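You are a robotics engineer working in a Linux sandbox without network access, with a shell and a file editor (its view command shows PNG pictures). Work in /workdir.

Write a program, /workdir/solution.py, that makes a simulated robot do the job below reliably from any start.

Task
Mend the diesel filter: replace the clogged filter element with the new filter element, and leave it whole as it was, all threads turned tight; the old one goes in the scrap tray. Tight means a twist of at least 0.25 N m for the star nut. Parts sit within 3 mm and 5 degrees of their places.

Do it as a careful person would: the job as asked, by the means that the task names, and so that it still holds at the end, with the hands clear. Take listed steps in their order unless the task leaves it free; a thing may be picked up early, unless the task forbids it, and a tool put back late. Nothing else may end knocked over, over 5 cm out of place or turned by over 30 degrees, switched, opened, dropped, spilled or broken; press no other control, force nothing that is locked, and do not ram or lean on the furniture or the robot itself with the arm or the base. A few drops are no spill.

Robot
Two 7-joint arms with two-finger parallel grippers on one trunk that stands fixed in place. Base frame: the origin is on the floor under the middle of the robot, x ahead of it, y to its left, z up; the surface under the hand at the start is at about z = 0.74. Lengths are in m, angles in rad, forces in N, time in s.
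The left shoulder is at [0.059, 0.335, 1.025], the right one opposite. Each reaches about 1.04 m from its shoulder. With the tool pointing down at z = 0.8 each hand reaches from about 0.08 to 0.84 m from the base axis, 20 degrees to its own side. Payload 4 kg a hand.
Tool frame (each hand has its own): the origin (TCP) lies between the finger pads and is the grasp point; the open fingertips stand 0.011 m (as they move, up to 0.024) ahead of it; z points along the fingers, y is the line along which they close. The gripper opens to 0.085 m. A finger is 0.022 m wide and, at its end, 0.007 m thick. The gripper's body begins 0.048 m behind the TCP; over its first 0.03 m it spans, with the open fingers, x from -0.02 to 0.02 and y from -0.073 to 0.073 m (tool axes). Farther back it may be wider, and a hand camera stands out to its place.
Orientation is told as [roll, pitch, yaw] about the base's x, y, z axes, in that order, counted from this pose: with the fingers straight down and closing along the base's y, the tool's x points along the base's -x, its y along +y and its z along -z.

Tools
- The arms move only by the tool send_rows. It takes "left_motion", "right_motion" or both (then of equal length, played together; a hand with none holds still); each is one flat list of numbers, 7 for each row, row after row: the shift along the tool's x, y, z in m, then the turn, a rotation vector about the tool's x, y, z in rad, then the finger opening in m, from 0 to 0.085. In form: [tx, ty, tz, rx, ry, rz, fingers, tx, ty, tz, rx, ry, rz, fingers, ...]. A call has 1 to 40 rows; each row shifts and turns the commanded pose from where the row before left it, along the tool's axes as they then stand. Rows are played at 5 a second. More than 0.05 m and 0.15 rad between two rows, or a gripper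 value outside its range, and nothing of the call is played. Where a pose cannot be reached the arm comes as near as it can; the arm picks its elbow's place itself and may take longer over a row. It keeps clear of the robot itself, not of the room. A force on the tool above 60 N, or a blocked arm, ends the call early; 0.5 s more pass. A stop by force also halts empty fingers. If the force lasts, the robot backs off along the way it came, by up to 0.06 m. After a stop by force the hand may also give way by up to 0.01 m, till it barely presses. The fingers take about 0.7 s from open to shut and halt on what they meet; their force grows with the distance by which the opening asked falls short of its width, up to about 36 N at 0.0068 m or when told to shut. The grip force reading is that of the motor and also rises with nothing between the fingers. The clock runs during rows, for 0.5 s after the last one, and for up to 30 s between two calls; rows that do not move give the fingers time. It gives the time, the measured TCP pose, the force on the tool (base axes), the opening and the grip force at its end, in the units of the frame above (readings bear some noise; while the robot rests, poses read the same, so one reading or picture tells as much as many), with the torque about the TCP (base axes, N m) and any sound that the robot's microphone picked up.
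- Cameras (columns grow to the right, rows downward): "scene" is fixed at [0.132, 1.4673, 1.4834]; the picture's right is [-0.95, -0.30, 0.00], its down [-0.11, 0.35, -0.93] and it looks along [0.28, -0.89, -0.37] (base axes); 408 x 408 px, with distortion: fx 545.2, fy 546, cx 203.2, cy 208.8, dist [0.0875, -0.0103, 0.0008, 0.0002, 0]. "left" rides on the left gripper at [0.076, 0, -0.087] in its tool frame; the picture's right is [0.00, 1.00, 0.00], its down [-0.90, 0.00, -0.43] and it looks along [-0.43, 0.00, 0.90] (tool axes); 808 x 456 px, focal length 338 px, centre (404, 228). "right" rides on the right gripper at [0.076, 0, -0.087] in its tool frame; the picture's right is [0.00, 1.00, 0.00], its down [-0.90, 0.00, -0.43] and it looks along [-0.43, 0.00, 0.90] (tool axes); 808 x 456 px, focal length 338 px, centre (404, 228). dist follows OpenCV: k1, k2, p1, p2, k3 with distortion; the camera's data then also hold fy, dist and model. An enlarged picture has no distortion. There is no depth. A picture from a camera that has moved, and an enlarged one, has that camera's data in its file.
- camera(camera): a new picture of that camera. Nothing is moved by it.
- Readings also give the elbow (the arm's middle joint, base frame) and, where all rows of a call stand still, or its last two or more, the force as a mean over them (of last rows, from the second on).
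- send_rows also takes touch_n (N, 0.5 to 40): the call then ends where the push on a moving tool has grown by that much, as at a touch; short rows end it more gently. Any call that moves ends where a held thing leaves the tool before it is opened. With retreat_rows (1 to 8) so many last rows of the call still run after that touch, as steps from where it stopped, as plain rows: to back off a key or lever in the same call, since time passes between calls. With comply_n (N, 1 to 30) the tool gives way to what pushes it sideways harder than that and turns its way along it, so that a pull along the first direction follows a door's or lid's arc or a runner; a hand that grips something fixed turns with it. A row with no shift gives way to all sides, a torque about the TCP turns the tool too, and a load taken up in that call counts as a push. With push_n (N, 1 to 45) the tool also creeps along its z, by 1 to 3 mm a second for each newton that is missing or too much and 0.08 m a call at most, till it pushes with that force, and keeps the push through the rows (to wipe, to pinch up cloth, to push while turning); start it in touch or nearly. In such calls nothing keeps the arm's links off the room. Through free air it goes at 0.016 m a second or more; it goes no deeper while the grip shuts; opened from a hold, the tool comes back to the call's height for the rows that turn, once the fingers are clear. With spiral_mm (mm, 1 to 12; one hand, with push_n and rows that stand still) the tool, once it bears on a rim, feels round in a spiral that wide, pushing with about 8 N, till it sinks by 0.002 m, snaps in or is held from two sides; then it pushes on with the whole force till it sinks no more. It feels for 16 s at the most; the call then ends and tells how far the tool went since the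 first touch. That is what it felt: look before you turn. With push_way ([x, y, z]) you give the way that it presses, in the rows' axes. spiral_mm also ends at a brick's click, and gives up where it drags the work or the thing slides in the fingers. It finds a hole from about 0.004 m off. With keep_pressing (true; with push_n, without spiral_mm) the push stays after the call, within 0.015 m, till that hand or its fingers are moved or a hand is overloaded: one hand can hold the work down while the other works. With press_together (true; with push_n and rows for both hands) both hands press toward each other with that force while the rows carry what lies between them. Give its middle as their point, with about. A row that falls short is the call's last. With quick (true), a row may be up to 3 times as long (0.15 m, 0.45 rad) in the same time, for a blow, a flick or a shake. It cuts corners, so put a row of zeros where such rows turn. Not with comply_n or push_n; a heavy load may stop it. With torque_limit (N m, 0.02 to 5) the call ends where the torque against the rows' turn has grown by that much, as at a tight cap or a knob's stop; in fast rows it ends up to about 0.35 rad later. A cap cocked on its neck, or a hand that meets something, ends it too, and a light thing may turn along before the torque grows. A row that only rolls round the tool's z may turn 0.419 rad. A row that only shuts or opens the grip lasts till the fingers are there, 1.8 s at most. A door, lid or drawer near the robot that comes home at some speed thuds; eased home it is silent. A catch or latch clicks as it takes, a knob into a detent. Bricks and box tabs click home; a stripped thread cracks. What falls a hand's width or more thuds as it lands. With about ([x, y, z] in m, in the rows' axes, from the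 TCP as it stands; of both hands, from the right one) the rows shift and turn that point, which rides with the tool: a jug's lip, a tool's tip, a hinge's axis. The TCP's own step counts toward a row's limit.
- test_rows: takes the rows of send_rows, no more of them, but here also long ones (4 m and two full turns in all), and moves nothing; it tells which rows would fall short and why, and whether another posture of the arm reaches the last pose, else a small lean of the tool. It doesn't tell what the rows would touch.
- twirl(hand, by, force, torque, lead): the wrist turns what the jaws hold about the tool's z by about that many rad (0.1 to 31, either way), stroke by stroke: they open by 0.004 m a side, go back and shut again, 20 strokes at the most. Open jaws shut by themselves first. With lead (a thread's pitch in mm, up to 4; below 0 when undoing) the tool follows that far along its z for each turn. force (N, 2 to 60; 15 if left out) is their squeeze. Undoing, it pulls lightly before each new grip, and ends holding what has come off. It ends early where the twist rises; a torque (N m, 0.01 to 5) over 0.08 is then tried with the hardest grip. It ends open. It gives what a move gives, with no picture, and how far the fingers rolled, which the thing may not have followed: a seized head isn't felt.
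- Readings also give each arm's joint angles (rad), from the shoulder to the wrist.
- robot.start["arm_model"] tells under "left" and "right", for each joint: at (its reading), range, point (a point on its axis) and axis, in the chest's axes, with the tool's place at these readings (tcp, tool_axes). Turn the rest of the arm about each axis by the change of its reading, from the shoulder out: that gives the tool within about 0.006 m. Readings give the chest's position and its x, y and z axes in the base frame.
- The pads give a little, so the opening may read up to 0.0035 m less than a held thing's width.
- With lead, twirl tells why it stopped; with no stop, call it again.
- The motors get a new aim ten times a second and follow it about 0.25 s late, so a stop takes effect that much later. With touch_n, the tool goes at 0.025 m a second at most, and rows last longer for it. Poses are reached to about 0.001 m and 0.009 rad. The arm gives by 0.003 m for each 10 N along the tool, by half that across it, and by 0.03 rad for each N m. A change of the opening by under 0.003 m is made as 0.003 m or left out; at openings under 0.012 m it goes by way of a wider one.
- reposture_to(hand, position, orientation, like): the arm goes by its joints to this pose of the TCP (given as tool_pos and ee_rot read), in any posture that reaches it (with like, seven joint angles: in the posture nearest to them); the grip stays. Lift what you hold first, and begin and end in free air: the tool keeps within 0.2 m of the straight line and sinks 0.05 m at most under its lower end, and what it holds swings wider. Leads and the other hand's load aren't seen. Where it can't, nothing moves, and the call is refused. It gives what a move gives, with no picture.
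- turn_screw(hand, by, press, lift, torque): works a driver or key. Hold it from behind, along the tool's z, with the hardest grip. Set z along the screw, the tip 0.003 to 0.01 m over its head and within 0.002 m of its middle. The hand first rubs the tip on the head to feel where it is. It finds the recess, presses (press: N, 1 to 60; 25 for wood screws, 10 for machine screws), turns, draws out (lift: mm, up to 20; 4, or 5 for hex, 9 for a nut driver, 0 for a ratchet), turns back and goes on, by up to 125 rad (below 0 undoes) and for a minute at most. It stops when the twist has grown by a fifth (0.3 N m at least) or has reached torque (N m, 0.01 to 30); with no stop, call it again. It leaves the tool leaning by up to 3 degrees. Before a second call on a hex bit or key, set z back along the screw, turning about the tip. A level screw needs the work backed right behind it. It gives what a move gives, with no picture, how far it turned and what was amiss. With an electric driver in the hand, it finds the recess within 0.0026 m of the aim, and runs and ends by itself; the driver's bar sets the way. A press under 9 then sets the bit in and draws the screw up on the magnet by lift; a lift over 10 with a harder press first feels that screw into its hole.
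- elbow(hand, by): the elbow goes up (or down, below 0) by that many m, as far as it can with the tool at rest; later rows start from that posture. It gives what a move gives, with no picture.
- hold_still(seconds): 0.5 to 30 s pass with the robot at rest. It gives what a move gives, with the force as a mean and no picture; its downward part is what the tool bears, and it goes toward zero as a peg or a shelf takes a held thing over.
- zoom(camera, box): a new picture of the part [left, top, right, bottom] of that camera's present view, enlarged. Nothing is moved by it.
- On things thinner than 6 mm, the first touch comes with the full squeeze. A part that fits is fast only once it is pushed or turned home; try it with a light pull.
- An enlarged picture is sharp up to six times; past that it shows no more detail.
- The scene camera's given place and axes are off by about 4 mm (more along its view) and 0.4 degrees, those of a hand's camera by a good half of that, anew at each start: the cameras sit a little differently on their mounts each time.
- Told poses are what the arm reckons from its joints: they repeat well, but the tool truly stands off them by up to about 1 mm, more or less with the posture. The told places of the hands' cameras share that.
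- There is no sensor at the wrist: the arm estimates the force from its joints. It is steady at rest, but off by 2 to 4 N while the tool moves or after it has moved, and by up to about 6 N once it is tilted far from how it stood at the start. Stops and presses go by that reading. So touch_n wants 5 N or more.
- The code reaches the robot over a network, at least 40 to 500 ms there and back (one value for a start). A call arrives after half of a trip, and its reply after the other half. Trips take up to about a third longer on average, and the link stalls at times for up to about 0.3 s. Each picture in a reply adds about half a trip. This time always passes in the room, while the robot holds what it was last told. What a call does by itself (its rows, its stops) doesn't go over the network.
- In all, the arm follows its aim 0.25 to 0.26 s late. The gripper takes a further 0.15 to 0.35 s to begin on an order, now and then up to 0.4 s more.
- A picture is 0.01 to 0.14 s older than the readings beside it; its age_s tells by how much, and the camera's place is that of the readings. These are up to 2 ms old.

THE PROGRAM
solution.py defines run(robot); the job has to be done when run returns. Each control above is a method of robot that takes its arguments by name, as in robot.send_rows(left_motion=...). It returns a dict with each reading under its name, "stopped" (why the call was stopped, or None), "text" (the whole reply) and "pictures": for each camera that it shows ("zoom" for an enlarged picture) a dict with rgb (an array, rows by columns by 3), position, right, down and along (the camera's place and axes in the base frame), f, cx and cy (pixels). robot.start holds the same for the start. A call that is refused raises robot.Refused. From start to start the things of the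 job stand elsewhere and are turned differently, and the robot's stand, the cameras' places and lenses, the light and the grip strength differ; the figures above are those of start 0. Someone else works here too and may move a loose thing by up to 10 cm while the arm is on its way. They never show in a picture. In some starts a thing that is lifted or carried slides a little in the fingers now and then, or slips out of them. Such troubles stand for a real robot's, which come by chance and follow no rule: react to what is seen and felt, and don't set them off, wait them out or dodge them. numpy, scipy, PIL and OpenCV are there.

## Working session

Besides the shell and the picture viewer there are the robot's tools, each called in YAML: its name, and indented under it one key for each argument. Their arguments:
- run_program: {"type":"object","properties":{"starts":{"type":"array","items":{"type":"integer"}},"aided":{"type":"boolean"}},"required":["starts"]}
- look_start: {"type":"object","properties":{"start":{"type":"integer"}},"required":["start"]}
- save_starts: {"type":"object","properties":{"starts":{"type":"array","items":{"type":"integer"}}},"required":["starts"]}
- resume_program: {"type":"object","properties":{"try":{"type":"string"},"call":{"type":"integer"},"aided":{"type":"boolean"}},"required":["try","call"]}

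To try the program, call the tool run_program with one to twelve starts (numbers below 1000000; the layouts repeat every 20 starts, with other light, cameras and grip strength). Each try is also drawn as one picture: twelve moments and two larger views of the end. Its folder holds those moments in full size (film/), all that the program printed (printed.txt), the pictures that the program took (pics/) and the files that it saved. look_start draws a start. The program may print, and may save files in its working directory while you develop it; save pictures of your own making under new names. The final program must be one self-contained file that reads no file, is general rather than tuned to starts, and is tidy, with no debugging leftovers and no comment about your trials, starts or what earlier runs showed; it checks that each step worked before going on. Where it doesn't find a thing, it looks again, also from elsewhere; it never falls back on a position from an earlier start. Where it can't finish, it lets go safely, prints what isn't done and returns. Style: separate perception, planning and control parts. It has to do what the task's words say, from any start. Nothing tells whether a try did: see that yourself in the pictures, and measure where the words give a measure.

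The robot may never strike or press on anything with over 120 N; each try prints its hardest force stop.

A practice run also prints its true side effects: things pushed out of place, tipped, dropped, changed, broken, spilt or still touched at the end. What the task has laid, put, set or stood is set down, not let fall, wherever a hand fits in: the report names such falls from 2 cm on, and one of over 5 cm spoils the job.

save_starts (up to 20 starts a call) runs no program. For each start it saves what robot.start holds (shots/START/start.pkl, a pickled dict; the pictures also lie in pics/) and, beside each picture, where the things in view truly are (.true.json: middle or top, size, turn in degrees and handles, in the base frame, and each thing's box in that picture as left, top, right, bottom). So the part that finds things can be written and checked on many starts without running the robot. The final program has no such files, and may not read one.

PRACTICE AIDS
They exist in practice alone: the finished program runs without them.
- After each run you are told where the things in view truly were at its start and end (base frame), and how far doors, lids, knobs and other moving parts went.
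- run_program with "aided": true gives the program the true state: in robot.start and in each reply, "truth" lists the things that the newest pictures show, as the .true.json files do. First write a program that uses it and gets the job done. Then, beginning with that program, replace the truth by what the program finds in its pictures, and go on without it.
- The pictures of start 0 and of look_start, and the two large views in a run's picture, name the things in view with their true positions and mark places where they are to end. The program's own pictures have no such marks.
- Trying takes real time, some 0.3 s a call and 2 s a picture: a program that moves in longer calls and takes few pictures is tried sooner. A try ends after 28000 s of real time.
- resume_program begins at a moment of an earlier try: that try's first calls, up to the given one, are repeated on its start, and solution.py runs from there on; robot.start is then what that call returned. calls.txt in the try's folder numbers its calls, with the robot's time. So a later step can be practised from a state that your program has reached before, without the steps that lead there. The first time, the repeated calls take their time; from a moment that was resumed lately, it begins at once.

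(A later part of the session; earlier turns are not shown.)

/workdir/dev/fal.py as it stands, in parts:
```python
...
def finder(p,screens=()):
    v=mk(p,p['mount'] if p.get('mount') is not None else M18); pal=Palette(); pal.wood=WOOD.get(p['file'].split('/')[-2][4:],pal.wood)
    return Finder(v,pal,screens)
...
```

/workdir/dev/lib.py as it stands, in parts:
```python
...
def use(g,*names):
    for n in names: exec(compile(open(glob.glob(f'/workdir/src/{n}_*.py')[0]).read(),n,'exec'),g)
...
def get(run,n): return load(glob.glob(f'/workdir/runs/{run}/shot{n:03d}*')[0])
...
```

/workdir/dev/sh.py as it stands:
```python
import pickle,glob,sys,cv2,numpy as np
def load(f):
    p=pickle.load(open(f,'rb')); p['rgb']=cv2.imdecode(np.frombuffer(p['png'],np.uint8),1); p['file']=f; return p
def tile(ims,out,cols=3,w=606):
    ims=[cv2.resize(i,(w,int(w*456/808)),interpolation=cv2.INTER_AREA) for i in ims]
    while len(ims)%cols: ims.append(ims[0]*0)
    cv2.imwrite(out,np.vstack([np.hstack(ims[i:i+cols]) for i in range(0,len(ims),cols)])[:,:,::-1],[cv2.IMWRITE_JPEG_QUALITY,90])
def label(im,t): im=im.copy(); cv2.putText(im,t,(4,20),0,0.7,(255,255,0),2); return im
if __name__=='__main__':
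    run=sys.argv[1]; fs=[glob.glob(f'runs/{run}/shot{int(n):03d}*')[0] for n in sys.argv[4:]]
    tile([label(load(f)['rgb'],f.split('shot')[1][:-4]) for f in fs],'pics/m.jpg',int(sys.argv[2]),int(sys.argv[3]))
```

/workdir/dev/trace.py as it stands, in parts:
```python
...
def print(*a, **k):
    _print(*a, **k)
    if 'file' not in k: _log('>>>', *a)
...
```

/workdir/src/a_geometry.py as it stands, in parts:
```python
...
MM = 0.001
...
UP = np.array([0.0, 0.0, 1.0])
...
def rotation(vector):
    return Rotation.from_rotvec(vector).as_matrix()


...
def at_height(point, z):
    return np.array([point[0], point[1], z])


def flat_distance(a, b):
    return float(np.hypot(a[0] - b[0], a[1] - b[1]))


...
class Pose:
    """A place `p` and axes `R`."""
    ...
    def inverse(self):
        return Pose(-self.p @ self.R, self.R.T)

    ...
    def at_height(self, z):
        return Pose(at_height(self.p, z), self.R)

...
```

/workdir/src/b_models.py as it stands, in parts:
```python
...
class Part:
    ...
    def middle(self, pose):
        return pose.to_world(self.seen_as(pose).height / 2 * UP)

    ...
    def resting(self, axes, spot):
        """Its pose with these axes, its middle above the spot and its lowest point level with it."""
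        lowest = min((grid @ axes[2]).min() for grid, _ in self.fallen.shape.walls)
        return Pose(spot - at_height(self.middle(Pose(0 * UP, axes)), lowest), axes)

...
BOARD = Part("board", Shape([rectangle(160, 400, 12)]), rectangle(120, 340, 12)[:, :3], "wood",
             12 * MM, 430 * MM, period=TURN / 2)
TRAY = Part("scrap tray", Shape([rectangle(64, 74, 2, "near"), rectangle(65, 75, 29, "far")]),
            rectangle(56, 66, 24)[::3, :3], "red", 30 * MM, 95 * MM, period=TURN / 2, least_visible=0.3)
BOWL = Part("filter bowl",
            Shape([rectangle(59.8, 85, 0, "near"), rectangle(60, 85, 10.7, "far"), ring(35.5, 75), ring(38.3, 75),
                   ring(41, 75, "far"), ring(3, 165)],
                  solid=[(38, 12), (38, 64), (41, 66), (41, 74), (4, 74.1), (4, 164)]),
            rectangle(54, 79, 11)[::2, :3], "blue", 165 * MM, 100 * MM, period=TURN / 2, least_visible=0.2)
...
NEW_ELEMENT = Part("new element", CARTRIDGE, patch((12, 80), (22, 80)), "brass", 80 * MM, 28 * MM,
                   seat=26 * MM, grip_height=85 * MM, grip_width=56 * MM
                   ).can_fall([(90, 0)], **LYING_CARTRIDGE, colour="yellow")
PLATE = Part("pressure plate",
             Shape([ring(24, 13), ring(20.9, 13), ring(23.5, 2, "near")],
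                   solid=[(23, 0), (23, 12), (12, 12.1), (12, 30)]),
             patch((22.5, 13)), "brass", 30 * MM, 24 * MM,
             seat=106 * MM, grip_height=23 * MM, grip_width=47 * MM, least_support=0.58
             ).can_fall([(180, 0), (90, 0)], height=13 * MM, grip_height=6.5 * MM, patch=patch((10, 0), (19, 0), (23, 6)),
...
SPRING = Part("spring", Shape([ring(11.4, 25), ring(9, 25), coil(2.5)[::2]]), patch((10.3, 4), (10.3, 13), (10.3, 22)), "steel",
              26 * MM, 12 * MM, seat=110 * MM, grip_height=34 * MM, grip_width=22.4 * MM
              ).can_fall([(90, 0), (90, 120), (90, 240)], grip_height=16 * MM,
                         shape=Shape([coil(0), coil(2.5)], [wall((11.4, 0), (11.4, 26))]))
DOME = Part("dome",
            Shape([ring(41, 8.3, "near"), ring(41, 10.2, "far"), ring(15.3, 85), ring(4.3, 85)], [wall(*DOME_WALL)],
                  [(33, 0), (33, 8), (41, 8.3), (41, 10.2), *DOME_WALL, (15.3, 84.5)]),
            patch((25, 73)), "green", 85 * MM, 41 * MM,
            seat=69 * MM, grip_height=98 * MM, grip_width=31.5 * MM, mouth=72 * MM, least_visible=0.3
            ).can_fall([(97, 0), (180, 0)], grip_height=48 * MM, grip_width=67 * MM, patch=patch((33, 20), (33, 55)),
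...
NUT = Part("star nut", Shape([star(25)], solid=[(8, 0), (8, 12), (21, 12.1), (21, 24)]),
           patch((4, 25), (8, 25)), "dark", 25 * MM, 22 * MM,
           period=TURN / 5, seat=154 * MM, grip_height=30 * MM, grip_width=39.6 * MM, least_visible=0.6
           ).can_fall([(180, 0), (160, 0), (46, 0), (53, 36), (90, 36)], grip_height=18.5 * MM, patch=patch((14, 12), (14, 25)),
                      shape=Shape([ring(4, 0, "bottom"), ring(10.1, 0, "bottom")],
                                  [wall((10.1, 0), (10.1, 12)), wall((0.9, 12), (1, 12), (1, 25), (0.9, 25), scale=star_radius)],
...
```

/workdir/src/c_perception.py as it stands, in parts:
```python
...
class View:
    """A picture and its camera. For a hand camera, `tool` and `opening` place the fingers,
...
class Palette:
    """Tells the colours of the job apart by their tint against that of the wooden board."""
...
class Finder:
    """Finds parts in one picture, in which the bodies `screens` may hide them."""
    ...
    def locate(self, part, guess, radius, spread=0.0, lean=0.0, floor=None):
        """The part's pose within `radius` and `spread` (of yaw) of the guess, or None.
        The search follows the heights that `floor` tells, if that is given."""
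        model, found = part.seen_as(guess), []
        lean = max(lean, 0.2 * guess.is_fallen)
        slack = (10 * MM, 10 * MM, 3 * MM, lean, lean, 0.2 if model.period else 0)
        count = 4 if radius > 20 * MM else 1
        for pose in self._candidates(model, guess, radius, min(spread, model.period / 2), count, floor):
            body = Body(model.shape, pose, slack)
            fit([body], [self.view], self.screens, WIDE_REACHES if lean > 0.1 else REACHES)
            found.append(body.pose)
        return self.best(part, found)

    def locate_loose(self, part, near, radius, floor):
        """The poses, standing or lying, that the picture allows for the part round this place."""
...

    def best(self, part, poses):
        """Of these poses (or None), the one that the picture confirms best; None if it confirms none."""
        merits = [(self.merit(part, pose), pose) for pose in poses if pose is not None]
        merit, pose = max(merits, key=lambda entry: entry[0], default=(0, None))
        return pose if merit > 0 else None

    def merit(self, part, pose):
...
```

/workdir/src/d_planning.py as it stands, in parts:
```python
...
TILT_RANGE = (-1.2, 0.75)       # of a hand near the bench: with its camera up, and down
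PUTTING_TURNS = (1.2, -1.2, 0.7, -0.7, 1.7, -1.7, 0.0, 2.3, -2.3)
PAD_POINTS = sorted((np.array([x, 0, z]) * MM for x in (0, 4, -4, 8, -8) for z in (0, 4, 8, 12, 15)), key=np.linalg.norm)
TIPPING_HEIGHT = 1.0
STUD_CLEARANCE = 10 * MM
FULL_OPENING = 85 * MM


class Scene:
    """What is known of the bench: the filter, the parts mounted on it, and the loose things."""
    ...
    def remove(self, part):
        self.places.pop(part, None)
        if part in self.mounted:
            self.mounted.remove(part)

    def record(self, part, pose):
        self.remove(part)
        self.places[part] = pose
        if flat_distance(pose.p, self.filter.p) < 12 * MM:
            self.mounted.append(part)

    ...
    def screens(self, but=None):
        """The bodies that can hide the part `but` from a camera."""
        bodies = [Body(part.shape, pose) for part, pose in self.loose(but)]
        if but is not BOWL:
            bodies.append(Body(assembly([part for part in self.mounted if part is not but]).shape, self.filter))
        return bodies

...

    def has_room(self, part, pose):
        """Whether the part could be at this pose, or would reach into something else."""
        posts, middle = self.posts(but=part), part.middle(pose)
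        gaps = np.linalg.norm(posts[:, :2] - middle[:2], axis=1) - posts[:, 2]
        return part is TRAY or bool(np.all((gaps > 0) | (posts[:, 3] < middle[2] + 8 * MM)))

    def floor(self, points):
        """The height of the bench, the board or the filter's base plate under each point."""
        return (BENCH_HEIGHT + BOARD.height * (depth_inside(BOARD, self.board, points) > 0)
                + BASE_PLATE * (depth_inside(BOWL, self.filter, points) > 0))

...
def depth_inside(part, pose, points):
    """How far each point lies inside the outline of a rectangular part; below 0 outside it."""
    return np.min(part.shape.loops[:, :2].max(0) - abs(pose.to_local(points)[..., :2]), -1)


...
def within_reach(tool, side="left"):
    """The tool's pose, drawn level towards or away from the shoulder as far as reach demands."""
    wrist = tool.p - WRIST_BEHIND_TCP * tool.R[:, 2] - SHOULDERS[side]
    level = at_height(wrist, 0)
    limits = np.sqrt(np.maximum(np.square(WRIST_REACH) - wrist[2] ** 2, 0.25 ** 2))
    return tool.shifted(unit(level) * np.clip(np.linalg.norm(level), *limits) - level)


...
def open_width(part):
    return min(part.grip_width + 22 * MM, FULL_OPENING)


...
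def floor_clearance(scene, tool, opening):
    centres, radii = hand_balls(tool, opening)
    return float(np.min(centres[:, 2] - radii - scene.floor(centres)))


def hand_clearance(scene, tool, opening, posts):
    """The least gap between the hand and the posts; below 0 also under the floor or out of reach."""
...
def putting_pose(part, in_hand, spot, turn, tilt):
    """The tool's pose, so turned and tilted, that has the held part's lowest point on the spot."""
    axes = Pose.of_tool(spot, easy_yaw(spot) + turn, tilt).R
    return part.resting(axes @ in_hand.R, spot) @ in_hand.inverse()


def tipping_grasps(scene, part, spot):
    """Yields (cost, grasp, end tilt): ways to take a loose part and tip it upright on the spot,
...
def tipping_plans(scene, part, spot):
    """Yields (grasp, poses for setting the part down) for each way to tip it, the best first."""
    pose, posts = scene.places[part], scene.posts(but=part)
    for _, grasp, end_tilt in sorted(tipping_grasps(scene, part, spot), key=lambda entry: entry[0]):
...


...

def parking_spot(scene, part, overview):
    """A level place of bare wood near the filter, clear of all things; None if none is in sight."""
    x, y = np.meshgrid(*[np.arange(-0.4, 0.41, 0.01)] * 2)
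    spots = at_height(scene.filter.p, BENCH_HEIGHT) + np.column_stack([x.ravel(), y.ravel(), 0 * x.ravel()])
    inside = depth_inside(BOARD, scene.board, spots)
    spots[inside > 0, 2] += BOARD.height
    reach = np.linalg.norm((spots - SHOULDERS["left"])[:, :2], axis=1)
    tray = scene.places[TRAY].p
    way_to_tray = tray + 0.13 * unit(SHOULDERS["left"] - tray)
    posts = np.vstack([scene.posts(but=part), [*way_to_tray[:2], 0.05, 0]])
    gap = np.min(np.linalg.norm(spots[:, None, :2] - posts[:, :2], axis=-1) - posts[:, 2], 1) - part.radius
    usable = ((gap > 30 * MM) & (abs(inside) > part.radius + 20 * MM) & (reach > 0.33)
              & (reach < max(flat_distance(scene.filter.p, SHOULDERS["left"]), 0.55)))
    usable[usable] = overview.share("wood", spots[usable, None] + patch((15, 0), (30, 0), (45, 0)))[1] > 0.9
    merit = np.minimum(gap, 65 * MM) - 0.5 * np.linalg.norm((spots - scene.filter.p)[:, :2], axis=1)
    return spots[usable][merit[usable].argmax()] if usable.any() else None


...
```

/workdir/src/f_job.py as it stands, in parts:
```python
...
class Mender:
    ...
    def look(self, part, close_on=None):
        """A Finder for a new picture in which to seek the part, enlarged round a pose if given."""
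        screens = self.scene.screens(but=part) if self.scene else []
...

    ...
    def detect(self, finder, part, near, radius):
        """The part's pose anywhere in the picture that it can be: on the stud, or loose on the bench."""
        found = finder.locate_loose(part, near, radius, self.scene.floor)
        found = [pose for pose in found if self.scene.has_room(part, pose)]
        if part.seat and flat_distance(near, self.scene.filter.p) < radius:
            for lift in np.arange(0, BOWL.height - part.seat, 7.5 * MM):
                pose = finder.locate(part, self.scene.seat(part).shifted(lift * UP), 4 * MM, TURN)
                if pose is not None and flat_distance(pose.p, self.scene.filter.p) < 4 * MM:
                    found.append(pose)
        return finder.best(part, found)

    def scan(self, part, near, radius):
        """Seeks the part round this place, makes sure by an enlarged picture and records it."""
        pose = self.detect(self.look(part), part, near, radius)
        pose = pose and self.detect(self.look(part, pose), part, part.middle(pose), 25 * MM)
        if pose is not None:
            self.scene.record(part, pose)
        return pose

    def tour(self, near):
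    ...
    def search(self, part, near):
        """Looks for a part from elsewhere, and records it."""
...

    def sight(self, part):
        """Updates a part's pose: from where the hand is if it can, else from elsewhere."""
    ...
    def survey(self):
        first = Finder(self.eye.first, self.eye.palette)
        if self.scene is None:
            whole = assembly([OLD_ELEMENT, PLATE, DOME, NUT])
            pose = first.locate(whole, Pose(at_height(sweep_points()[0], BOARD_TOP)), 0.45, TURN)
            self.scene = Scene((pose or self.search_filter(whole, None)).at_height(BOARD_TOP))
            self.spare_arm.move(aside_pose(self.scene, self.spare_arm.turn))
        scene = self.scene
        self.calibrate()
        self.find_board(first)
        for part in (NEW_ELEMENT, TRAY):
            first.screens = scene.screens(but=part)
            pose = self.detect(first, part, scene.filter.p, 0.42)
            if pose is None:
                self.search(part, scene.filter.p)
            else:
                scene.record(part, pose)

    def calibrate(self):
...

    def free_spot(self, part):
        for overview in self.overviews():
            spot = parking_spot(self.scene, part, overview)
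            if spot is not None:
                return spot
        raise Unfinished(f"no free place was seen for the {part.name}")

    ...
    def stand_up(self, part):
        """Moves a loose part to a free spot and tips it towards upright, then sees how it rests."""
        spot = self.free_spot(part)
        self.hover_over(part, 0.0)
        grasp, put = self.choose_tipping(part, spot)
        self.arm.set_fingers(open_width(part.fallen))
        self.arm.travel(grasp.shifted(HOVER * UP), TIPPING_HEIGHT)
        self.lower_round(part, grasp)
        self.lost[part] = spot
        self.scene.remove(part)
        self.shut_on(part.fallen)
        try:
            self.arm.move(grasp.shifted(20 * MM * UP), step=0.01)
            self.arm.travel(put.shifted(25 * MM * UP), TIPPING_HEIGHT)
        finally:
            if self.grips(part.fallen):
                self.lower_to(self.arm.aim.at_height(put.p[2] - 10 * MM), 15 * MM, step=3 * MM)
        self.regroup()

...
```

```bash
cd /workdir; grep -n '>>>' runs/021_start18/log.txt; tail -32 runs/021_start18/log.txt | cut -c1-200
```

```text
69:>>> standing new element [0.582 0.249 0.752]
106:>>> standing pressure plate [0.409 0.012 0.739]
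116:>>> X the star nut lies where the hand can't take it
152:>>> standing dome [0.403 0.222 0.741]
79 camera #28 approach/stand_up/free_spot/look/look
80 t603/706 approach/stand_up/hover_over/travel/move 11  p 0.3501 0.2040 0.9759 r -0.003 0.000 2.725 F 1.2 -1.8 3.1 Mz 0.13 w 0.0532 j7 -0.068
81 zoom #29 approach/stand_up/hover_over/sight/glance/look/look
      locate dome 0.6s 0.3085 0.2923 0.7822 yaw -63.9 lean 97.3 moved 0.0 0.1 -0.1 m 78 err -0.1 1.3 -0.2
82 test_rows every row is in reach
83 test_rows every row is in reach
84 t606/709 approach/stand_up/set_fingers 1  p 0.3504 0.2037 0.9759 r -0.003 0.000 2.725 F 1.2 -2.0 3.2 Mz 0.14 w 0.0852 j7 -0.07
85 t611/713 approach/stand_up/travel/move 19  p 0.3285 0.2486 0.8364 r 0.002 -0.605 2.021 F 2.0 -0.5 1.6 Mz 0.15 w 0.0852 j7 0.021
86 t615/716 approach/stand_up/lower_round/lower_to/feel 16 {'touch_n': 6.0} p 0.3288 0.2485 0.7771 r 0.002 -0.605 2.021 F 1.4 -1.3 0.4 Mz 0.1 w 0.0852 j7 -0.061
87 t617/717 approach/stand_up/shut_on/set_fingers 1  p 0.3288 0.2485 0.7772 r 0.002 -0.605 2.021 F 2.0 -1.2 1.7 Mz 0.14 w 0.0668 j7 -0.061
88 t618/719 approach/stand_up/move 3  p 0.3282 0.2492 0.7970 r 0.002 -0.605 2.021 F 1.3 -0.6 -2.8 Mz 0.01 w 0.0668 j7 -0.037
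89 t628/728 approach/stand_up/travel/move 40  p 0.4027 0.2191 0.8662 r 0.000 1.099 -2.264 F 1.3 -0.3 1.5 Mz 0.37 w 0.0668 j7 -3.063
90 t629/729 approach/stand_up/travel/move 3  p 0.4028 0.2199 0.8131 r 0.000 1.098 -2.262 F 0.1 -2.8 1.5 Mz 0.49 w 0.0668 j7 -3.061
91 t632/732 approach/stand_up/lower_to/feel 12 {'touch_n': 6.0} p 0.4031 0.2202 0.7877 r -0.002 1.098 -2.263 F 0.1 -2.3 3.1 Mz 0.43 w 0.0668 j7 -3.053 stopped in row 11 (left hand): the force on the t
92 t634/733 approach/stand_up/regroup/set_fingers 1  p 0.4024 0.2201 0.7879 r -0.002 1.098 -2.263 F 0.2 -1.7 3.7 Mz 0.38 w 0.0848 j7 -3.054
93 t636/735 approach/stand_up/regroup/wait hold_still {'seconds': 1.0} p 0.4024 0.2201 0.7879 r -0.002 1.098 -2.263 F 0.3 -1.7 3.6 Mz 0.39 w 0.0848 j7 -3.054
94 t638/736 approach/stand_up/regroup/rise_to/move 9  p 0.4023 0.2198 0.9702 r -0.002 1.096 -2.263 F -0.2 -3.0 3.2 Mz 0.36 w 0.0848 j7 -2.601
95 t643/739 approach/stand_up/regroup/search/tour/travel/move 18  p 0.4033 0.2195 1.0805 r 0.002 -0.004 2.820 F 0.5 -2.4 1.2 Mz -0.06 w 0.0848 j7 0.124
96 camera #30 approach/stand_up/regroup/search/scan/look/look
      T dome 0.403 0.221 0.74 23.0 0
      locate dome 0.3s 0.4034 0.2217 0.7431 yaw -0.0 lean 0.0 moved -0.3 1.1 3.1 m 92 err 0.4 0.7 3.1
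      locate dome 0.6s 0.4085 0.2193 0.8274 yaw 126.6 lean 174.9 moved 4.8 -1.3 2.4 m 21 err 5.5 -1.7 87.4
97 zoom #31 approach/stand_up/regroup/search/scan/look/look
      locate dome 0.3s 0.4029 0.2219 0.7423 yaw -0.0 lean 0.0 moved -0.5 0.2 2.3 m 91 err -0.1 0.9 2.3
98 zoom #32 approach/stand_up/regroup/sight/glance/look/look
      locate star nut 0.2s 0.4731 0.1182 0.7708 yaw 4.8 lean 160.4 moved -0.3 -0.4 1.0 m 60 err -1.7 1.0 0.0
99 t651/750 approach/hover_over/travel/move 5  p 0.4024 0.2213 0.9756 r 0.002 -0.004 2.820 F -0.9 -1.0 1.3 Mz -0.04 w 0.0848 j7 0.204
100 t653/751 approach/hover_over/set_fingers 1  p 0.4024 0.2213 0.9755 r 0.002 -0.004 2.820 F -1.0 -1.2 1.7 Mz -0.04 w 0.054 j7 0.204
101 zoom #33 approach/hover_over/sight/glance/look/look
      locate dome 0.1s 0.4027 0.2219 0.7410 yaw -0.0 lean 0.0 moved -0.2 0.1 -1.4 m 102 err -0.3 0.9 1.0
>>> standing dome [0.403 0.222 0.741]
mount 3.7 0.4 -3.7 2.0 -3.3 9.2
```

```bash
cd /workdir; sed -n 106,118p runs/021_start18/log.txt | cut -c1-200; grep -n 'T ' runs/021_start18/log.txt | head -20; cat dev/lib.py
cat > dev/t7.py <<'E'
from lib import *
use(globals(),'a','b','c','d')
sc=Scene(Pose([.585,.07,.752])); sc.board=Pose([.655,.07,.74])
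for P in (PLATE,DOME,NUT): sc.remove(P)
R=rotation(np.radians(4.8)*UP)
import sys
for az in range(0,360,45):
    ax=rotation(np.radians(az)*UP)@Rotation.from_euler('zy',(0,160),degrees=True).as_matrix()
    pose=Pose([.4731,.1182,.7708],ax); sc.places[NUT]=pose
    pose.p += at_height([.479,.117],0)-at_height(NUT.middle(pose),0)
    print(az, NUT.middle(pose).round(3), len(list(tipping_grasps(sc,NUT,np.array([.427,.229,.74])))))
E
cd dev; python3 t7.py
```

```text
>>> standing pressure plate [0.409 0.012 0.739]
68 t581/686 approach/hover_over/travel/move 6  p 0.4827 0.1162 0.9755 r 0.003 0.000 2.281 F 0.1 -2.4 1.4 Mz -0.07 w 0.0692 j7 0.168
69 t583/687 approach/hover_over/set_fingers 1  p 0.4824 0.1160 0.9755 r 0.003 0.000 2.281 F 0.2 -2.2 1.5 Mz -0.06 w 0.0624 j7 0.168
70 zoom #24 approach/hover_over/sight/glance/look/look
      locate star nut 0.3s 0.4735 0.1187 0.7702 yaw 4.9 lean 160.7 moved -0.6 1.1 -0.7 m 63 err -1.4 1.7 -0.6
71 t586/690 approach/stand_up/free_spot/tour/travel/move 7  p 0.5823 0.0693 1.0802 r -0.005 -0.003 2.677 F 0.1 -1.4 -0.6 Mz -0.02 w 0.0624 j7 -0.117
72 camera #25 approach/stand_up/free_spot/look/look
73 t589/694 approach/stand_up/hover_over/travel/move 7  p 0.4815 0.1171 0.9755 r -0.005 -0.003 2.285 F -0.1 -1.4 2.9 Mz -0.04 w 0.0624 j7 0.169
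74 zoom #26 approach/stand_up/hover_over/sight/glance/look/look
      locate star nut 0.2s 0.4734 0.1186 0.7698 yaw 4.7 lean 160.5 moved -0.1 -0.0 -0.4 m 64 err -1.5 1.7 -1.0
>>> X the star nut lies where the hand can't take it
75 t593/697 approach/hover_over/travel/move 7  p 0.3501 0.2045 0.9751 r -0.005 0.001 2.724 F -1.0 -0.2 0.0 Mz 0.05 w 0.0624 j7 -0.07
76 t594/698 approach/hover_over/set_fingers 1  p 0.3502 0.2042 0.9751 r -0.005 0.000 2.723 F -0.8 -0.3 0.0 Mz 0.05 w 0.0532 j7 -0.07
1:      T new element 0.534 0.124 0.764 159.0 0
2:      T dome 0.327 0.253 0.777 -168.0 97
3:      T star nut 0.479 0.117 0.759 -32.0 159
4:      T scrap tray 0.585 -0.195 0.756 -90.0 0
5:      T filter bowl 0.585 0.07 0.752 -90.0 0
6:      T board 0.655 0.07 0.74 -90.0 0
9:      T pressure plate 0.46 0.067 0.746 -145.0 180
10:      T clogged element 0.585 0.07 0.778 -90.0 0
61:      T new element 0.583 0.249 0.752 74.0 0
94:      T pressure plate 0.409 0.012 0.74 -135.0 0
141:      T dome 0.403 0.221 0.74 23.0 0
import sys,glob,pickle,cv2,numpy as np
sys.path.insert(0,'/workdir/dev')
from sh import load
def use(g,*names):
    for n in names: exec(compile(open(glob.glob(f'/workdir/src/{n}_*.py')[0]).read(),n,'exec'),g)
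def T(p,n):
    for t in p['truth'] or []:
        if t['name']==n: return t
def get(run,n): return load(glob.glob(f'/workdir/runs/{run}/shot{n:03d}*')[0])
def grid(ims,cols,out='/workdir/pics/m.jpg',w=None):
    ims=[i if w is None else cv2.resize(i,(w,int(w*i.shape[0]/i.shape[1])),interpolation=cv2.INTER_AREA) for i in ims]
    while len(ims)%cols: ims.append(ims[0]*0)
    cv2.imwrite(out,np.vstack([np.hstack(ims[i:i+cols]) for i in range(0,len(ims),cols)])[:,:,::-1],[1,90])
0 [0.479 0.117 0.759] 11
45 [0.479 0.117 0.759] 14
90 [0.479 0.117 0.759] 22
135 [0.479 0.117 0.759] 13
180 [0.479 0.117 0.759] 13
225 [0.479 0.117 0.759] 14
270 [0.479 0.117 0.759] 19
315 [0.479 0.117 0.759] 9
```

```bash
cd /workdir; cat > dev/t7.py <<'E'
from lib import *
use(globals(),'a','b','c','d')
sc=Scene(Pose([.585,.07,.752])); sc.board=Pose([.655,.07,.74]); sc.places[TRAY] = Pose([.585, -.195, .752])
for P in (PLATE,DOME,NUT): sc.remove(P)
sc.places[PLATE]=Pose([.409,.012,.74]); sc.places[NEW_ELEMENT]=Pose([.583,.249,.752])
sc.places[DOME]=Pose([.3085,.2923,.7822],rotation(np.radians(-63.9)*UP)@rotation([0,np.radians(97),0]))
p=get('021_start18',25); pal=Palette(); pal.wood=np.array([.21,-.371])
F=Finder(View(p,Pose(p['tcp'],p['R']),p['width'],p['mount']),pal,sc.screens(but=BOARD))
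pose=Pose([.4734,.1186,.7698],rotation(np.radians(4.7)*UP)@Rotation.from_euler('zy',(0,160.5),degrees=True).as_matrix())
p2=get('021_start18',26); F2=Finder(View(p2,Pose(p2['tcp'],p2['R']),p2['width'],p2['mount']),pal,sc.screens(but=NUT))
pose=F2.best(NUT,F2.locate_loose(NUT,np.array([.479,.117,.75]),.02,sc.floor)); sc.places[NUT]=pose
print(pose.p,pose.R[:,2],NUT.middle(pose))
spot=parking_spot(sc,NUT,F); print(spot)
for g,puts in tipping_plans(sc,NUT,spot): print(g.p.round(3),g.yaw,len(puts))
E
cd dev; python3 t7.py
```

```text
[0.47340154 0.11863667 0.76992497] [ 0.33248058  0.00209885 -0.94310777] [0.47755755 0.1186629  0.75813613]
[0.425 0.13  0.74 ]
[0.474 0.118 0.765] 0.09083436853058478 0
[0.476 0.118 0.766] 0.09083436853058478 0
[0.466 0.117 0.759] -3.0507582850592083 1
[0.473 0.118 0.762] -3.0507582850592083 1
[0.474 0.118 0.764] 0.09083436853058478 0
[0.475 0.118 0.762] -3.0507582850592083 1
[0.478 0.119 0.763] 0.09083436853058478 1
[0.476 0.118 0.764] 0.09083436853058478 0
[0.476 0.118 0.763] 0.09083436853058478 1
[0.474 0.118 0.765] -3.0507582850592083 1
[0.474 0.118 0.763] 0.09083436853058478 0
[0.476 0.118 0.766] -3.0507582850592083 1
[0.474 0.118 0.764] -3.0507582850592083 1
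[0.476 0.118 0.764] -3.0507582850592083 1
```

```bash
cd /workdir; ls runs/021_start18 | head -60 | tr '\n' ' '; grep -n '' runs/021_start18/calls.txt | sed -n 262,285p | cut -c1-220; sed -n 1,30p runs/021_start18/log.txt | cut -c1-170
```

```text
calls.txt film film.png log.txt pics printed.txt shot001_.pkl shot002_sight_filter.pkl shot003_scan.pkl shot004_scan.pkl shot005_scan.pkl shot006_scan.pkl shot007_scan.pkl shot008_scan.pkl shot009_scan.pkl shot010_scan.pkl shot011_glance.pkl shot012_free_spot.pkl shot013_glance.pkl shot014_scan.pkl shot015_scan.pkl shot016_glance.pkl shot017_glance.pkl shot018_free_spot.pkl shot019_glance.pkl shot020_scan.pkl shot021_scan.pkl shot022_glance.pkl shot023_glance.pkl shot024_glance.pkl shot025_free_spot.pkl shot026_glance.pkl shot027_glance.pkl shot028_free_spot.pkl shot029_glance.pkl shot030_scan.pkl shot031_scan.pkl shot032_glance.pkl shot033_glance.pkl solution.py 262:262 578.7 s zoom
263:263 581.1 s send_rows
264:264 582.6 s send_rows
265:265 582.9 s zoom
266:266 585.7 s send_rows
267:267 586.0 s camera
268:268 589.4 s send_rows
269:269 589.8 s zoom
270:270 592.9 s send_rows
271:271 594.1 s send_rows
272:272 594.5 s zoom
273:273 598.3 s send_rows
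274:274 598.6 s camera
275:275 602.7 s send_rows
276:276 603.0 s zoom
277:277 604.1 s test_rows
278:278 604.5 s test_rows
279:279 606.2 s send_rows
280:280 610.8 s send_rows
281:281 614.9 s send_rows
282:282 617.0 s send_rows
283:283 618.5 s send_rows
284:284 627.8 s send_rows
285:285 629.3 s send_rows
      T new element 0.534 0.124 0.764 159.0 0
      T dome 0.327 0.253 0.777 -168.0 97
      T star nut 0.479 0.117 0.759 -32.0 159
      T scrap tray 0.585 -0.195 0.756 -90.0 0
      T filter bowl 0.585 0.07 0.752 -90.0 0
      T board 0.655 0.07 0.74 -90.0 0
1 t438/536  hold_still {'seconds': 0.5} p 0.4775 0.1178 0.9694 r -0.005 0.000 2.838 F 0.3 -2.1 2.0 Mz 0.09 w 0.0852 j7 -0.691
2 camera #1 
      T pressure plate 0.46 0.067 0.746 -145.0 180
      T clogged element 0.585 0.07 0.778 -90.0 0
3 t440/537 rise_to/move 3  p 0.4778 0.1181 1.0004 r -0.005 0.000 2.838 F 0.4 -1.7 -0.3 Mz -0.01 w 0.0852 j7 -0.67
4 zoom #2 sight_filter/look/look
      locate filter bowl 0.4s 0.5837 0.0706 0.7521 yaw -0.3 lean 0.0 moved -1.3 0.6 0.1 m 105 err -1.3 0.6 0.1
5 t442/540 search/tour/travel/move 5  p 0.5507 0.1501 1.0797 r 0.007 0.000 2.782 F 0.3 -1.6 -0.2 Mz -0.09 w 0.0852 j7 -0.401
6 camera #3 search/scan/look/look
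      locate new element 0.3s 0.5344 0.1244 0.7662 yaw -0.0 lean 0.0 moved -15.6 -25.6 3.2 m 74 err 0.4 0.4 2.2
7 zoom #4 search/scan/look/look
      locate new element 0.2s 0.5337 0.1244 0.7652 yaw -0.0 lean 0.0 moved -0.7 -0.0 2.2 m 82 err -0.3 0.4 1.2
8 t447/545 search/tour/travel/move 5  p 0.4503 0.0996 1.0796 r -0.002 0.002 2.603 F 0.0 0.1 -0.6 Mz 0.08 w 0.0852 j7 -0.463
9 camera #5 search/scan/look/look
      locate pressure plate 0.2s 0.4602 0.0673 0.7447 yaw -0.0 lean 0.0 moved 10.2 -32.7 4.7 m 28 err 0.2 0.3 13.7
      locate pressure plate 0.4s 0.4595 0.0678 0.7567 yaw 119.9 lean 175.2 moved 9.5 -32.2 3.7 m 53 err -0.4 0.2 4.2
10 zoom #6 search/scan/look/look
      locate pressure plate 0.2s 0.4589 0.0668 0.7414 yaw 0.0 lean 2.5 moved -0.7 -0.4 1.4 m 26 err -0.6 0.2 10.4
      locate pressure plate 0.5s 0.4598 0.0672 0.7576 yaw 165.3 lean 173.3 moved 0.2 -0.0 4.6 m 48 err -0.9 -0.2 5.2
11 t452/551 search/tour/travel/move 3  p 0.5004 0.1000 1.0796 r 0.000 0.000 2.651 F -0.3 -3.1 -0.1 Mz 0.04 w 0.0852 j7 -0.428
12 camera #7 search/scan/look/look
      locate star nut 0.4s 0.4726 0.1194 0.7635 yaw -140.4 lean 176.7 moved -27.4 19.4 -13.5 m 35 err -5.9 2.9 -7.9
      locate star nut 0.4s 0.4743 0.1186 0.7703 yaw -0.4 lean 158.3 moved -21.4 18.6 -12.3 m 66 err -0.1 1.9 -0.3
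      locate star nut 0.4s 0.5522 0.0672 0.7816 yaw -174.8 lean 86.0 moved 64.7 -32.8 11.2 m 26 err 60.7 -50.1 23.5
```

```bash
cd /workdir; cat >> dev/t7.py <<'E'
posts=sc.posts(but=NUT)
for c,g,e in sorted(tipping_grasps(sc,NUT,spot),key=lambda x:x[0])[:5]:
    print(round(c,2),round(e,2),round(np.arctan2(-g.R[2,0],-g.R[2,2]),2))
    for t in PUTTING_TURNS:
        put=putting_pose(NUT,g.inverse()@pose,spot,t,e); print('   ',t,'%.3f floor %.3f reach %.3f'%(hand_clearance(sc,put,open_width(NUT),posts),floor_clearance(sc,put,open_width(NUT)),flat_distance(within_reach(put).p,put.p)),end=';')
    print()
E
cd dev; python3 t7.py | tail -10
```

```text
1.65 -1.2 0.75
    1.2 -0.008 floor 0.003 reach 0.000;    -1.2 -0.006 floor 0.003 reach 0.000;    0.7 0.006 floor 0.003 reach 0.000;    -0.7 -0.050 floor 0.003 reach 0.000;    1.7 -0.023 floor 0.003 reach 0.000;    -1.7 -0.018 floor 0.003 reach 0.000;    0.0 -0.135 floor 0.003 reach 0.147;    2.3 -0.019 floor 0.003 reach 0.000;    -2.3 -0.016 floor -0.006 reach 0.000;
1.78 -1.2 0.6
    1.2 -0.007 floor 0.003 reach 0.000;    -1.2 -0.006 floor 0.003 reach 0.000;    0.7 0.006 floor 0.003 reach 0.000;    -0.7 -0.050 floor 0.003 reach 0.000;    1.7 -0.023 floor 0.003 reach 0.000;    -1.7 -0.018 floor 0.003 reach 0.000;    0.0 -0.135 floor 0.003 reach 0.147;    2.3 -0.018 floor 0.003 reach 0.000;    -2.3 -0.015 floor -0.006 reach 0.000;
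1.8 0.75 -1.2
    1.2 -0.003 floor -0.003 reach 0.000;    -1.2 -0.021 floor 0.009 reach 0.000;    0.7 -0.016 floor -0.014 reach 0.000;    -0.7 0.005 floor 0.009 reach 0.000;    1.7 0.009 floor 0.009 reach 0.000;    -1.7 0.006 floor 0.009 reach 0.000;    0.0 -0.037 floor -0.014 reach 0.000;    2.3 -0.024 floor 0.009 reach 0.000;    -2.3 0.015 floor 0.009 reach 0.000;
1.82 0.75 -1.05
    1.2 -0.009 floor -0.009 reach 0.000;    -1.2 -0.027 floor 0.003 reach 0.000;    0.7 -0.021 floor -0.020 reach 0.000;    -0.7 0.003 floor 0.003 reach 0.000;    1.7 0.009 floor 0.003 reach 0.000;    -1.7 0.004 floor 0.003 reach 0.000;    0.0 -0.042 floor -0.020 reach 0.000;    2.3 -0.024 floor 0.003 reach 0.000;    -2.3 0.015 floor 0.003 reach 0.000;
1.9 -1.2 0.45
    1.2 -0.003 floor 0.007 reach 0.000;    -1.2 -0.005 floor 0.007 reach 0.000;    0.7 0.006 floor 0.007 reach 0.001;    -0.7 -0.047 floor 0.007 reach 0.000;    1.7 -0.018 floor 0.007 reach 0.000;    -1.7 -0.017 floor 0.007 reach 0.000;    0.0 -0.135 floor 0.007 reach 0.147;    2.3 -0.014 floor 0.007 reach 0.000;    -2.3 -0.012 floor -0.002 reach 0.000;
```

```bash
cd /workdir; grep -n -B1 -A0 'locate star nut' runs/020_start18/log.txt | cut -c1-150 | head -50; cat dev/t5.py dev/fal.py
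```

```text
38-18 camera #11 search/scan/look/look
39:      locate star nut 0.3s 0.5162 0.1825 0.7520 yaw 22.0 lean 0.0 moved 16.2 82.5 -0.0 m 15 err 1.2 -4.5 -2.5
40:      locate star nut 0.4s 0.5180 0.1979 0.7591 yaw -119.0 lean 51.7 moved 27.0 97.9 -0.2 m 33 err 1.7 1.2 -0.2
41:      locate star nut 0.5s 0.5173 0.1985 0.7590 yaw -70.3 lean 53.0 moved 27.3 98.5 -1.0 m 21 err 1.3 1.6 -0.5
42-19 zoom #12 search/scan/look/look
43:      locate star nut 0.3s 0.5164 0.1810 0.7553 yaw 20.1 lean 0.0 moved -0.3 -7.2 3.3 m 9 err 1.4 -6.0 0.8
44:      locate star nut 0.5s 0.5165 0.1975 0.7587 yaw -119.0 lean 51.3 moved 8.7 9.3 -0.5 m 36 err 0.6 0.8 -0.5
45:      locate star nut 0.4s 0.5165 0.1973 0.7594 yaw -69.7 lean 51.2 moved 9.7 9.1 -0.6 m 34 err 0.7 0.6 0.3
--
86-47 zoom #21 approach/stand_up/regroup/sight/glance/look/look
87:      locate star nut 0.3s 0.5158 0.1967 0.7595 yaw -118.5 lean 51.1 moved -0.7 -0.9 0.8 m 38 err -0.0 -0.0 0.3
--
121-73 zoom #29 approach/stand_up/regroup/sight/glance/look/look
122:      locate star nut 0.3s 0.5142 0.1981 0.7573 yaw -118.1 lean 52.5 moved -1.6 1.4 -2.2 m 40 err -1.6 1.2 -2.1
--
166-105 zoom #38 approach/hover_over/sight/glance/look/look
167:      locate star nut 0.5s 0.5161 0.1974 0.7579 yaw -118.2 lean 52.2 moved 1.9 -0.7 0.6 m 37 err 0.4 0.5 -1.4
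--
171-109 zoom #40 approach/stand_up/hover_over/sight/glance/look/look
172:      locate star nut 0.5s 0.5162 0.1974 0.7578 yaw -118.1 lean 52.2 moved 0.1 0.1 -0.1 m 38 err 0.5 0.6 -1.5
--
187-      T star nut 0.445 0.05 0.74 40.0 0
188:      locate star nut 0.4s 0.4443 0.0501 0.7407 yaw 39.1 lean 0.0 moved -0.2 -1.2 0.7 m 21 err -0.7 0.1 0.7
189:      locate star nut 0.7s 0.2456 0.0637 0.7480 yaw -170.4 lean 42.3 moved -190.0 12.4 0.7 m 12 err -199.4 13.7 8.0
190:      locate star nut 0.7s 0.5490 0.0687 0.7835 yaw -179.5 lean 89.7 moved 117.0 17.4 25.1 m 44 err 104.0 18.7 43.5
--
193-126 camera #43 approach/stand_up/regroup/search/scan/look/look
194:      locate star nut 0.4s 0.4435 0.0498 0.7406 yaw -32.8 lean 0.0 moved -1.0 -1.5 0.6 m 27 err -1.5 -0.2 0.6
195:      locate star nut 1.0s 0.5827 0.0264 0.7875 yaw 11.2 lean 168.2 moved 138.1 -24.9 22.5 m 18 err 137.7 -23.6 47.5
196:      locate star nut 0.8s 0.5759 0.0358 0.7697 yaw -75.7 lean 45.9 moved 140.4 -15.5 22.4 m 7 err 130.9 -14.2 29.7
197:      locate star nut 0.9s 0.5591 0.0266 0.7712 yaw 9.5 lean 55.6 moved 124.5 -24.7 23.1 m 17 err 114.1 -23.4 31.2
198-127 zoom #44 approach/stand_up/regroup/search/scan/look/look
199:      locate star nut 0.3s 0.4433 0.0501 0.7417 yaw 39.6 lean 0.0 moved -0.2 0.4 1.7 m 22 err -1.7 0.1 1.7
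--
206-132 zoom #47 approach/hover_over/sight/glance/look/look
207:      locate star nut 0.3s 0.4435 0.0499 0.7417 yaw 39.4 lean 0.0 moved 0.2 -0.2 0.0 m 26 err -1.5 -0.1 1.7
# wide search for dropped parts in tour/near shots
from fal import *
import time,multiprocessing as mp
use(globals(),'a','b','c','d'); import ds,fal
for k,v in list(globals().items()):
    if k[0]!='_' and k not in('TN',) and hasattr(ds,k): setattr(ds,k,v); setattr(fal,k,v)
NM={P.name:P for P in (BOARD,TRAY,BOWL,OLD_ELEMENT,NEW_ELEMENT,PLATE,DOME,NUT,SPRING)}
for k in TN: TN[k]=NM[TN[k].name]
def job(a):
    r,n=a; p=get(r,n); t=tr(p); out=[]
    if r.endswith('18'): sc=Scene(Pose([.585,.07,.752])); mounted=[OLD_ELEMENT]
    else:
        f=at_height(t[BOWL]['centre'],.752); sc=Scene(Pose.upright(f,np.radians(t[BOWL]['yaw']+90))); mounted=[P for P in (OLD_ELEMENT,NEW_ELEMENT,PLATE,DOME) if P in t and flat_distance(t[P]['centre'],f)<.01]
    sc.board=Pose(sc.filter.p+[.07,0,-.012]); sc.mounted=mounted; sc.places={P:sc.seat(P) for P in mounted}
    for P in PS:
        if P in mounted: continue
        sc.places={P:sc.seat(P) for P in mounted}
        for Q in (NEW_ELEMENT,PLATE,DOME,NUT):
            if Q in t and Q is not P and Q not in mounted and t[Q]['tilt']<5: sc.places[Q]=Pose(at_height(t[Q]['centre'],t[Q]['foot_top_z'][0]))
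        F=finder(p,sc.screens(P)); t0=time.process_time()
        ps=[q for q in F.locate_loose(P,p['tcp'],.25,sc.floor) if sc.has_room(P,q)]; q=F.best(P,ps); t0=time.process_time()-t0
        c=np.array(t[P]['centre']) if P in t else None
        near=c is not None and flat_distance(c,p['tcp'])<.25 and c[2]>.7 and in_sight(c[None],F.view,F.screens)[0]
        if q is None: s='MISS' if near else '-'
        else:
            m=P.middle(q) if P is not PLATE else q.to_world(6.5*MM*UP); e=np.linalg.norm(m-c)*1e3 if c is not None else 999
            dl=abs(np.degrees(q.lean)-t[P]['tilt']) if c is not None else 0
            if P in(SPRING,NEW_ELEMENT) and c is not None: dl=min(dl,abs(180-np.degrees(q.lean)-t[P]['tilt']))
            s=(f'ok {e:.0f}mm' if e<12 and dl<14 else f'LEAN {np.degrees(q.lean):.0f}/{t[P]["tilt"]}' if e<20 else f'FALSE {np.round(m,2)} l{np.degrees(q.lean):.0f}'+'!'*int(near))+f' m{F.merit(P,q):.0f}'
        out.append(f'{P.name.split()[-1]}: {s} {t0:.0f}s')
    return f'{r[:3]}/{n} '+' | '.join(out)
if __name__=='__main__':
    PS=[NM[k] for k in NM if k.split()[-1] in sys.argv[1].split(',') and k!='clogged element']
    L=[(f'{r}_start18',n) for r in ('014','015','016','017') for n in map(int,sys.argv[2].split(','))]
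    with mp.Pool(2) as pool:
        for s in pool.imap(job,L): print(s,flush=True)
# fallen-part dataset: shots with truth centres
from ds import *
TN['filter spring']=SPRING
M18=np.array([float(x) for x in open('/workdir/runs/012_start18/log.txt').read().split('mount')[-1].split()[:6]])*1e-3
def finder(p,screens=()):
    v=mk(p,p['mount'] if p.get('mount') is not None else M18); pal=Palette(); pal.wood=WOOD.get(p['file'].split('/')[-2][4:],pal.wood)
    return Finder(v,pal,screens)
WOOD={}
for n in (18,6,4):
    p=start(n); pal=Palette(); b=Pose(at_height(truth(p['truth'])[DOME][0].p,.74)+[.07,0,0]); pal.adapt(mk(p),b); WOOD[f'start{n}']=pal.wood
def tr(p): return {TN[t['name']]:t for t in p['truth'] if t['name'] in TN}
def rest_axes(l,s): return rotation([0,np.radians(l),0])@rotation(np.radians(s)*UP)
```

```bash
cd /workdir; mkdir -p dev/old3; cp src/*.py dev/old3/; python3 - <<'E'
import re
def sub(f,a,b):
    s=open(f).read(); assert s.count(a)==1,(f,a,s.count(a)); open(f,'w').write(s.replace(a,b))
c,d,f='src/c_perception.py','src/d_planning.py','src/f_job.py'
sub(c,'''    def best(self, part, poses):
        """Of these poses (or None), the one that the picture confirms best; None if it confirms none."""
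        merits = [(self.merit(part, pose), pose) for pose in poses if pose is not None]
        merit, pose = max(merits, key=lambda entry: entry[0], default=(0, None))
        return pose if merit > 0 else None
''','''    def ranked(self, part, poses, weight=lambda pose: 1.0):
        """Those of the poses that the picture confirms, the best first and one for each place."""
        merits = {pose: self.merit(part, pose) * weight(pose) for pose in poses}
        kept = []
        for pose in sorted(poses, key=merits.get, reverse=True):
            if merits[pose] > 0 and all(flat_distance(part.middle(pose), part.middle(other)) > 20 * MM for other in kept):
                kept.append(pose)
        return kept
''')
sub(c,"        return self.best(part, found)\n","        return next(iter(self.ranked(part, found)), None)\n")
sub(d,'''    def has_room(self, part, pose):
        """Whether the part could be at this pose, or would reach into something else."""
        posts, middle = self.posts(but=part), part.middle(pose)
        gaps = np.linalg.norm(posts[:, :2] - middle[:2], axis=1) - posts[:, 2]
        return part is TRAY or bool(np.all((gaps > 0) | (posts[:, 3] < middle[2] + 8 * MM)))
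''','''    def credit(self, part, pose):
        """How far to believe a sighting: not at all where the part would reach into something else,
        and less on the filter's base plate, whose fittings resemble small parts."""
        if part is TRAY or (flat_distance(pose.p, self.filter.p) < 4 * MM and not pose.is_fallen):
            return 1.0
        posts, middle = self.posts(but=part), part.middle(pose)
        gaps = np.linalg.norm(posts[:, :2] - middle[:2], axis=1) - posts[:, 2]
        if np.any((gaps < 0) & (posts[:, 3] > middle[2] + 8 * MM)):
            return 0.0
        return 0.3 if depth_inside(BOWL, self.filter, middle) > 0 else 1.0
''')
sub(d,'''def parking_spot(scene, part, overview):
    """A level place of bare wood near the filter, clear of all things; None if none is in sight."""''','''def parking_spot(scene, part, overview, room):
    """A level place of bare wood near the filter, if possible with so much room about it;
    None if none is in sight."""''')
sub(d,"np.minimum(gap, 65 * MM)","np.minimum(gap, room)")
sub(d,"PUTTING_TURNS = (1.2, -1.2, 0.7, -0.7, 1.7, -1.7, 0.0, 2.3, -2.3)","PUTTING_TURNS = (0.9, -0.9, 1.2, -1.2, 0.6, -0.6, 1.5, -1.5, 1.9, -1.9, 0.0, 2.3, -2.3)")
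sub(d,"STUD_CLEARANCE = 10 * MM\n","STUD_CLEARANCE = 10 * MM\nPARKING_ROOM, TIPPING_ROOM = 65 * MM, 150 * MM\n")
sub(f,'''        """The part's pose anywhere in the picture that it can be: on the stud, or loose on the bench."""
        found = finder.locate_loose(part, near, radius, self.scene.floor)
        found = [pose for pose in found if self.scene.has_room(part, pose)]
''','''        """The poses that the picture allows for the part, on the stud or loose, the likeliest first."""
        found = finder.locate_loose(part, near, radius, self.scene.floor)
''')
sub(f,"        return finder.best(part, found)\n","        return finder.ranked(part, found, lambda pose: self.scene.credit(part, pose))\n")
sub(f,'''        """Seeks the part round this place, makes sure by an enlarged picture and records it."""
        pose = self.detect(self.look(part), part, near, radius)
        pose = pose and self.detect(self.look(part, pose), part, part.middle(pose), 25 * MM)
        if pose is not None:
            self.scene.record(part, pose)
        return pose
''','''        """Seeks the part round this place, makes sure by an enlarged picture and records it."""
        for guess in self.detect(self.look(part), part, near, radius)[:3]:
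            for pose in self.detect(self.look(part, guess), part, part.middle(guess), 25 * MM):
                self.scene.record(part, pose)
                return pose
        return None
''')
sub(f,'''            pose = self.detect(first, part, scene.filter.p, 0.42)
            if pose is None:
                self.search(part, scene.filter.p)
            else:
                scene.record(part, pose)
''','''            poses = self.detect(first, part, scene.filter.p, 0.42)
            if poses:
                scene.record(part, poses[0])
            else:
                self.search(part, scene.filter.p)
''')
sub(f,"def free_spot(self, part):","def free_spot(self, part, room=PARKING_ROOM):")
sub(f,"parking_spot(self.scene, part, overview)","parking_spot(self.scene, part, overview, room)")
sub(f,'''sees how it rests."""
        spot = self.free_spot(part)''','''sees how it rests."""
        spot = self.free_spot(part, TIPPING_ROOM)''')
E
sed -i 's/F2.best(NUT,\(.*\)); sc.places/F2.ranked(NUT,\1)[0]; sc.places/; s/parking_spot(sc,NUT,F)/parking_spot(sc,NUT,F,TIPPING_ROOM)/' dev/t7.py; sed -i '/^posts=sc/,$d' dev/t7.py
sed -i 's/ps=\[q for q in F.locate_loose(P,p\[.tcp.\],.25,sc.floor) if sc.has_room(P,q)\]; q=F.best(P,ps);/q=next(iter(F.ranked(P,F.locate_loose(P,p["tcp"],.25,sc.floor),lambda q:sc.credit(P,q))),None);/' dev/t5.py
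cd dev; python3 t7.py | head -6
cat > t8.py <<'E'
from lib import *
use(globals(),'a','b','c','d')
rng=np.random.default_rng(0)
for P,l,s in ((SPRING,90,0),(NUT,46,0),(NUT,53,36),(NUT,180,0),(PLATE,180,0),(DOME,97,0),(NEW_ELEMENT,90,0)):
    n=0
    while n<40:
        sc=Scene(Pose([.585,.07,.752])); sc.board=Pose([.655,.07,.74]); sc.remove(P)
        c=np.array([.5,.12,0])+np.r_[rng.normal(0,.1,2),0]; c[2]=sc.floor(c)
        if c[0]<.28 or depth_inside(BOWL,sc.filter,c)>-P.radius or abs(depth_inside(BOARD,sc.board,c))<P.radius*.7: continue
        n+=1; az=rng.uniform(0,6.28)
        sc.places[P]=P.resting(rotation(az*UP)@Rotation.from_euler('zy',(s,l),degrees=True).as_matrix(),c)
        spot=np.array([.38,.3,.74]); G=list(tipping_plans(sc,P,spot))
        if not any(p for g,p in G): print(P.name,l,c.round(3),round(np.degrees(az)),len(G),'board',round(depth_inside(BOARD,sc.board,c),3),'bowl',round(depth_inside(BOWL,sc.filter,c),3))
E
python3 t8.py
```

```text
[0.47340154 0.11863667 0.76992497] [ 0.33248058  0.00209885 -0.94310777] [0.47755755 0.1186629  0.75813613]
[0.425 0.13  0.74 ]
[0.474 0.118 0.765] 0.09083436853058478 0
[0.476 0.118 0.766] 0.09083436853058478 0
[0.466 0.117 0.759] -3.0507582850592083 2
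[0.473 0.118 0.762] -3.0507582850592083 2
spring 90 [0.51  0.066 0.752] 328 0 board 0.015 bowl -0.015
spring 90 [0.509 0.046 0.752] 353 0 board 0.014 bowl -0.016
spring 90 [0.479 0.104 0.74 ] 260 0 board -0.016 bowl -0.046
spring 90 [0.674 0.07  0.752] 107 0 board 0.141 bowl -0.029
spring 90 [0.657 0.077 0.752] 344 0 board 0.158 bowl -0.012
spring 90 [ 0.508 -0.023  0.752] 320 0 board 0.013 bowl -0.017
star nut 46 [0.47  0.067 0.74 ] 97 0 board -0.025 bowl -0.055
star nut 46 [0.476 0.1   0.74 ] 257 0 board -0.019 bowl -0.049
star nut 46 [0.573 0.201 0.752] 180 0 board 0.078 bowl -0.046
star nut 46 [0.676 0.14  0.752] 117 0 board 0.139 bowl -0.031
star nut 53 [ 0.619 -0.05   0.752] 207 0 board 0.124 bowl -0.035
star nut 53 [0.465 0.037 0.74 ] 69 0 board -0.03 bowl -0.06
star nut 180 [0.681 0.13  0.752] 42 0 board 0.134 bowl -0.036
dome 97 [0.688 0.066 0.752] 261 0 board 0.127 bowl -0.043
new element 90 [0.571 0.188 0.752] 196 0 board 0.076 bowl -0.033
new element 90 [0.558 0.194 0.752] 231 0 board 0.063 bowl -0.039
```

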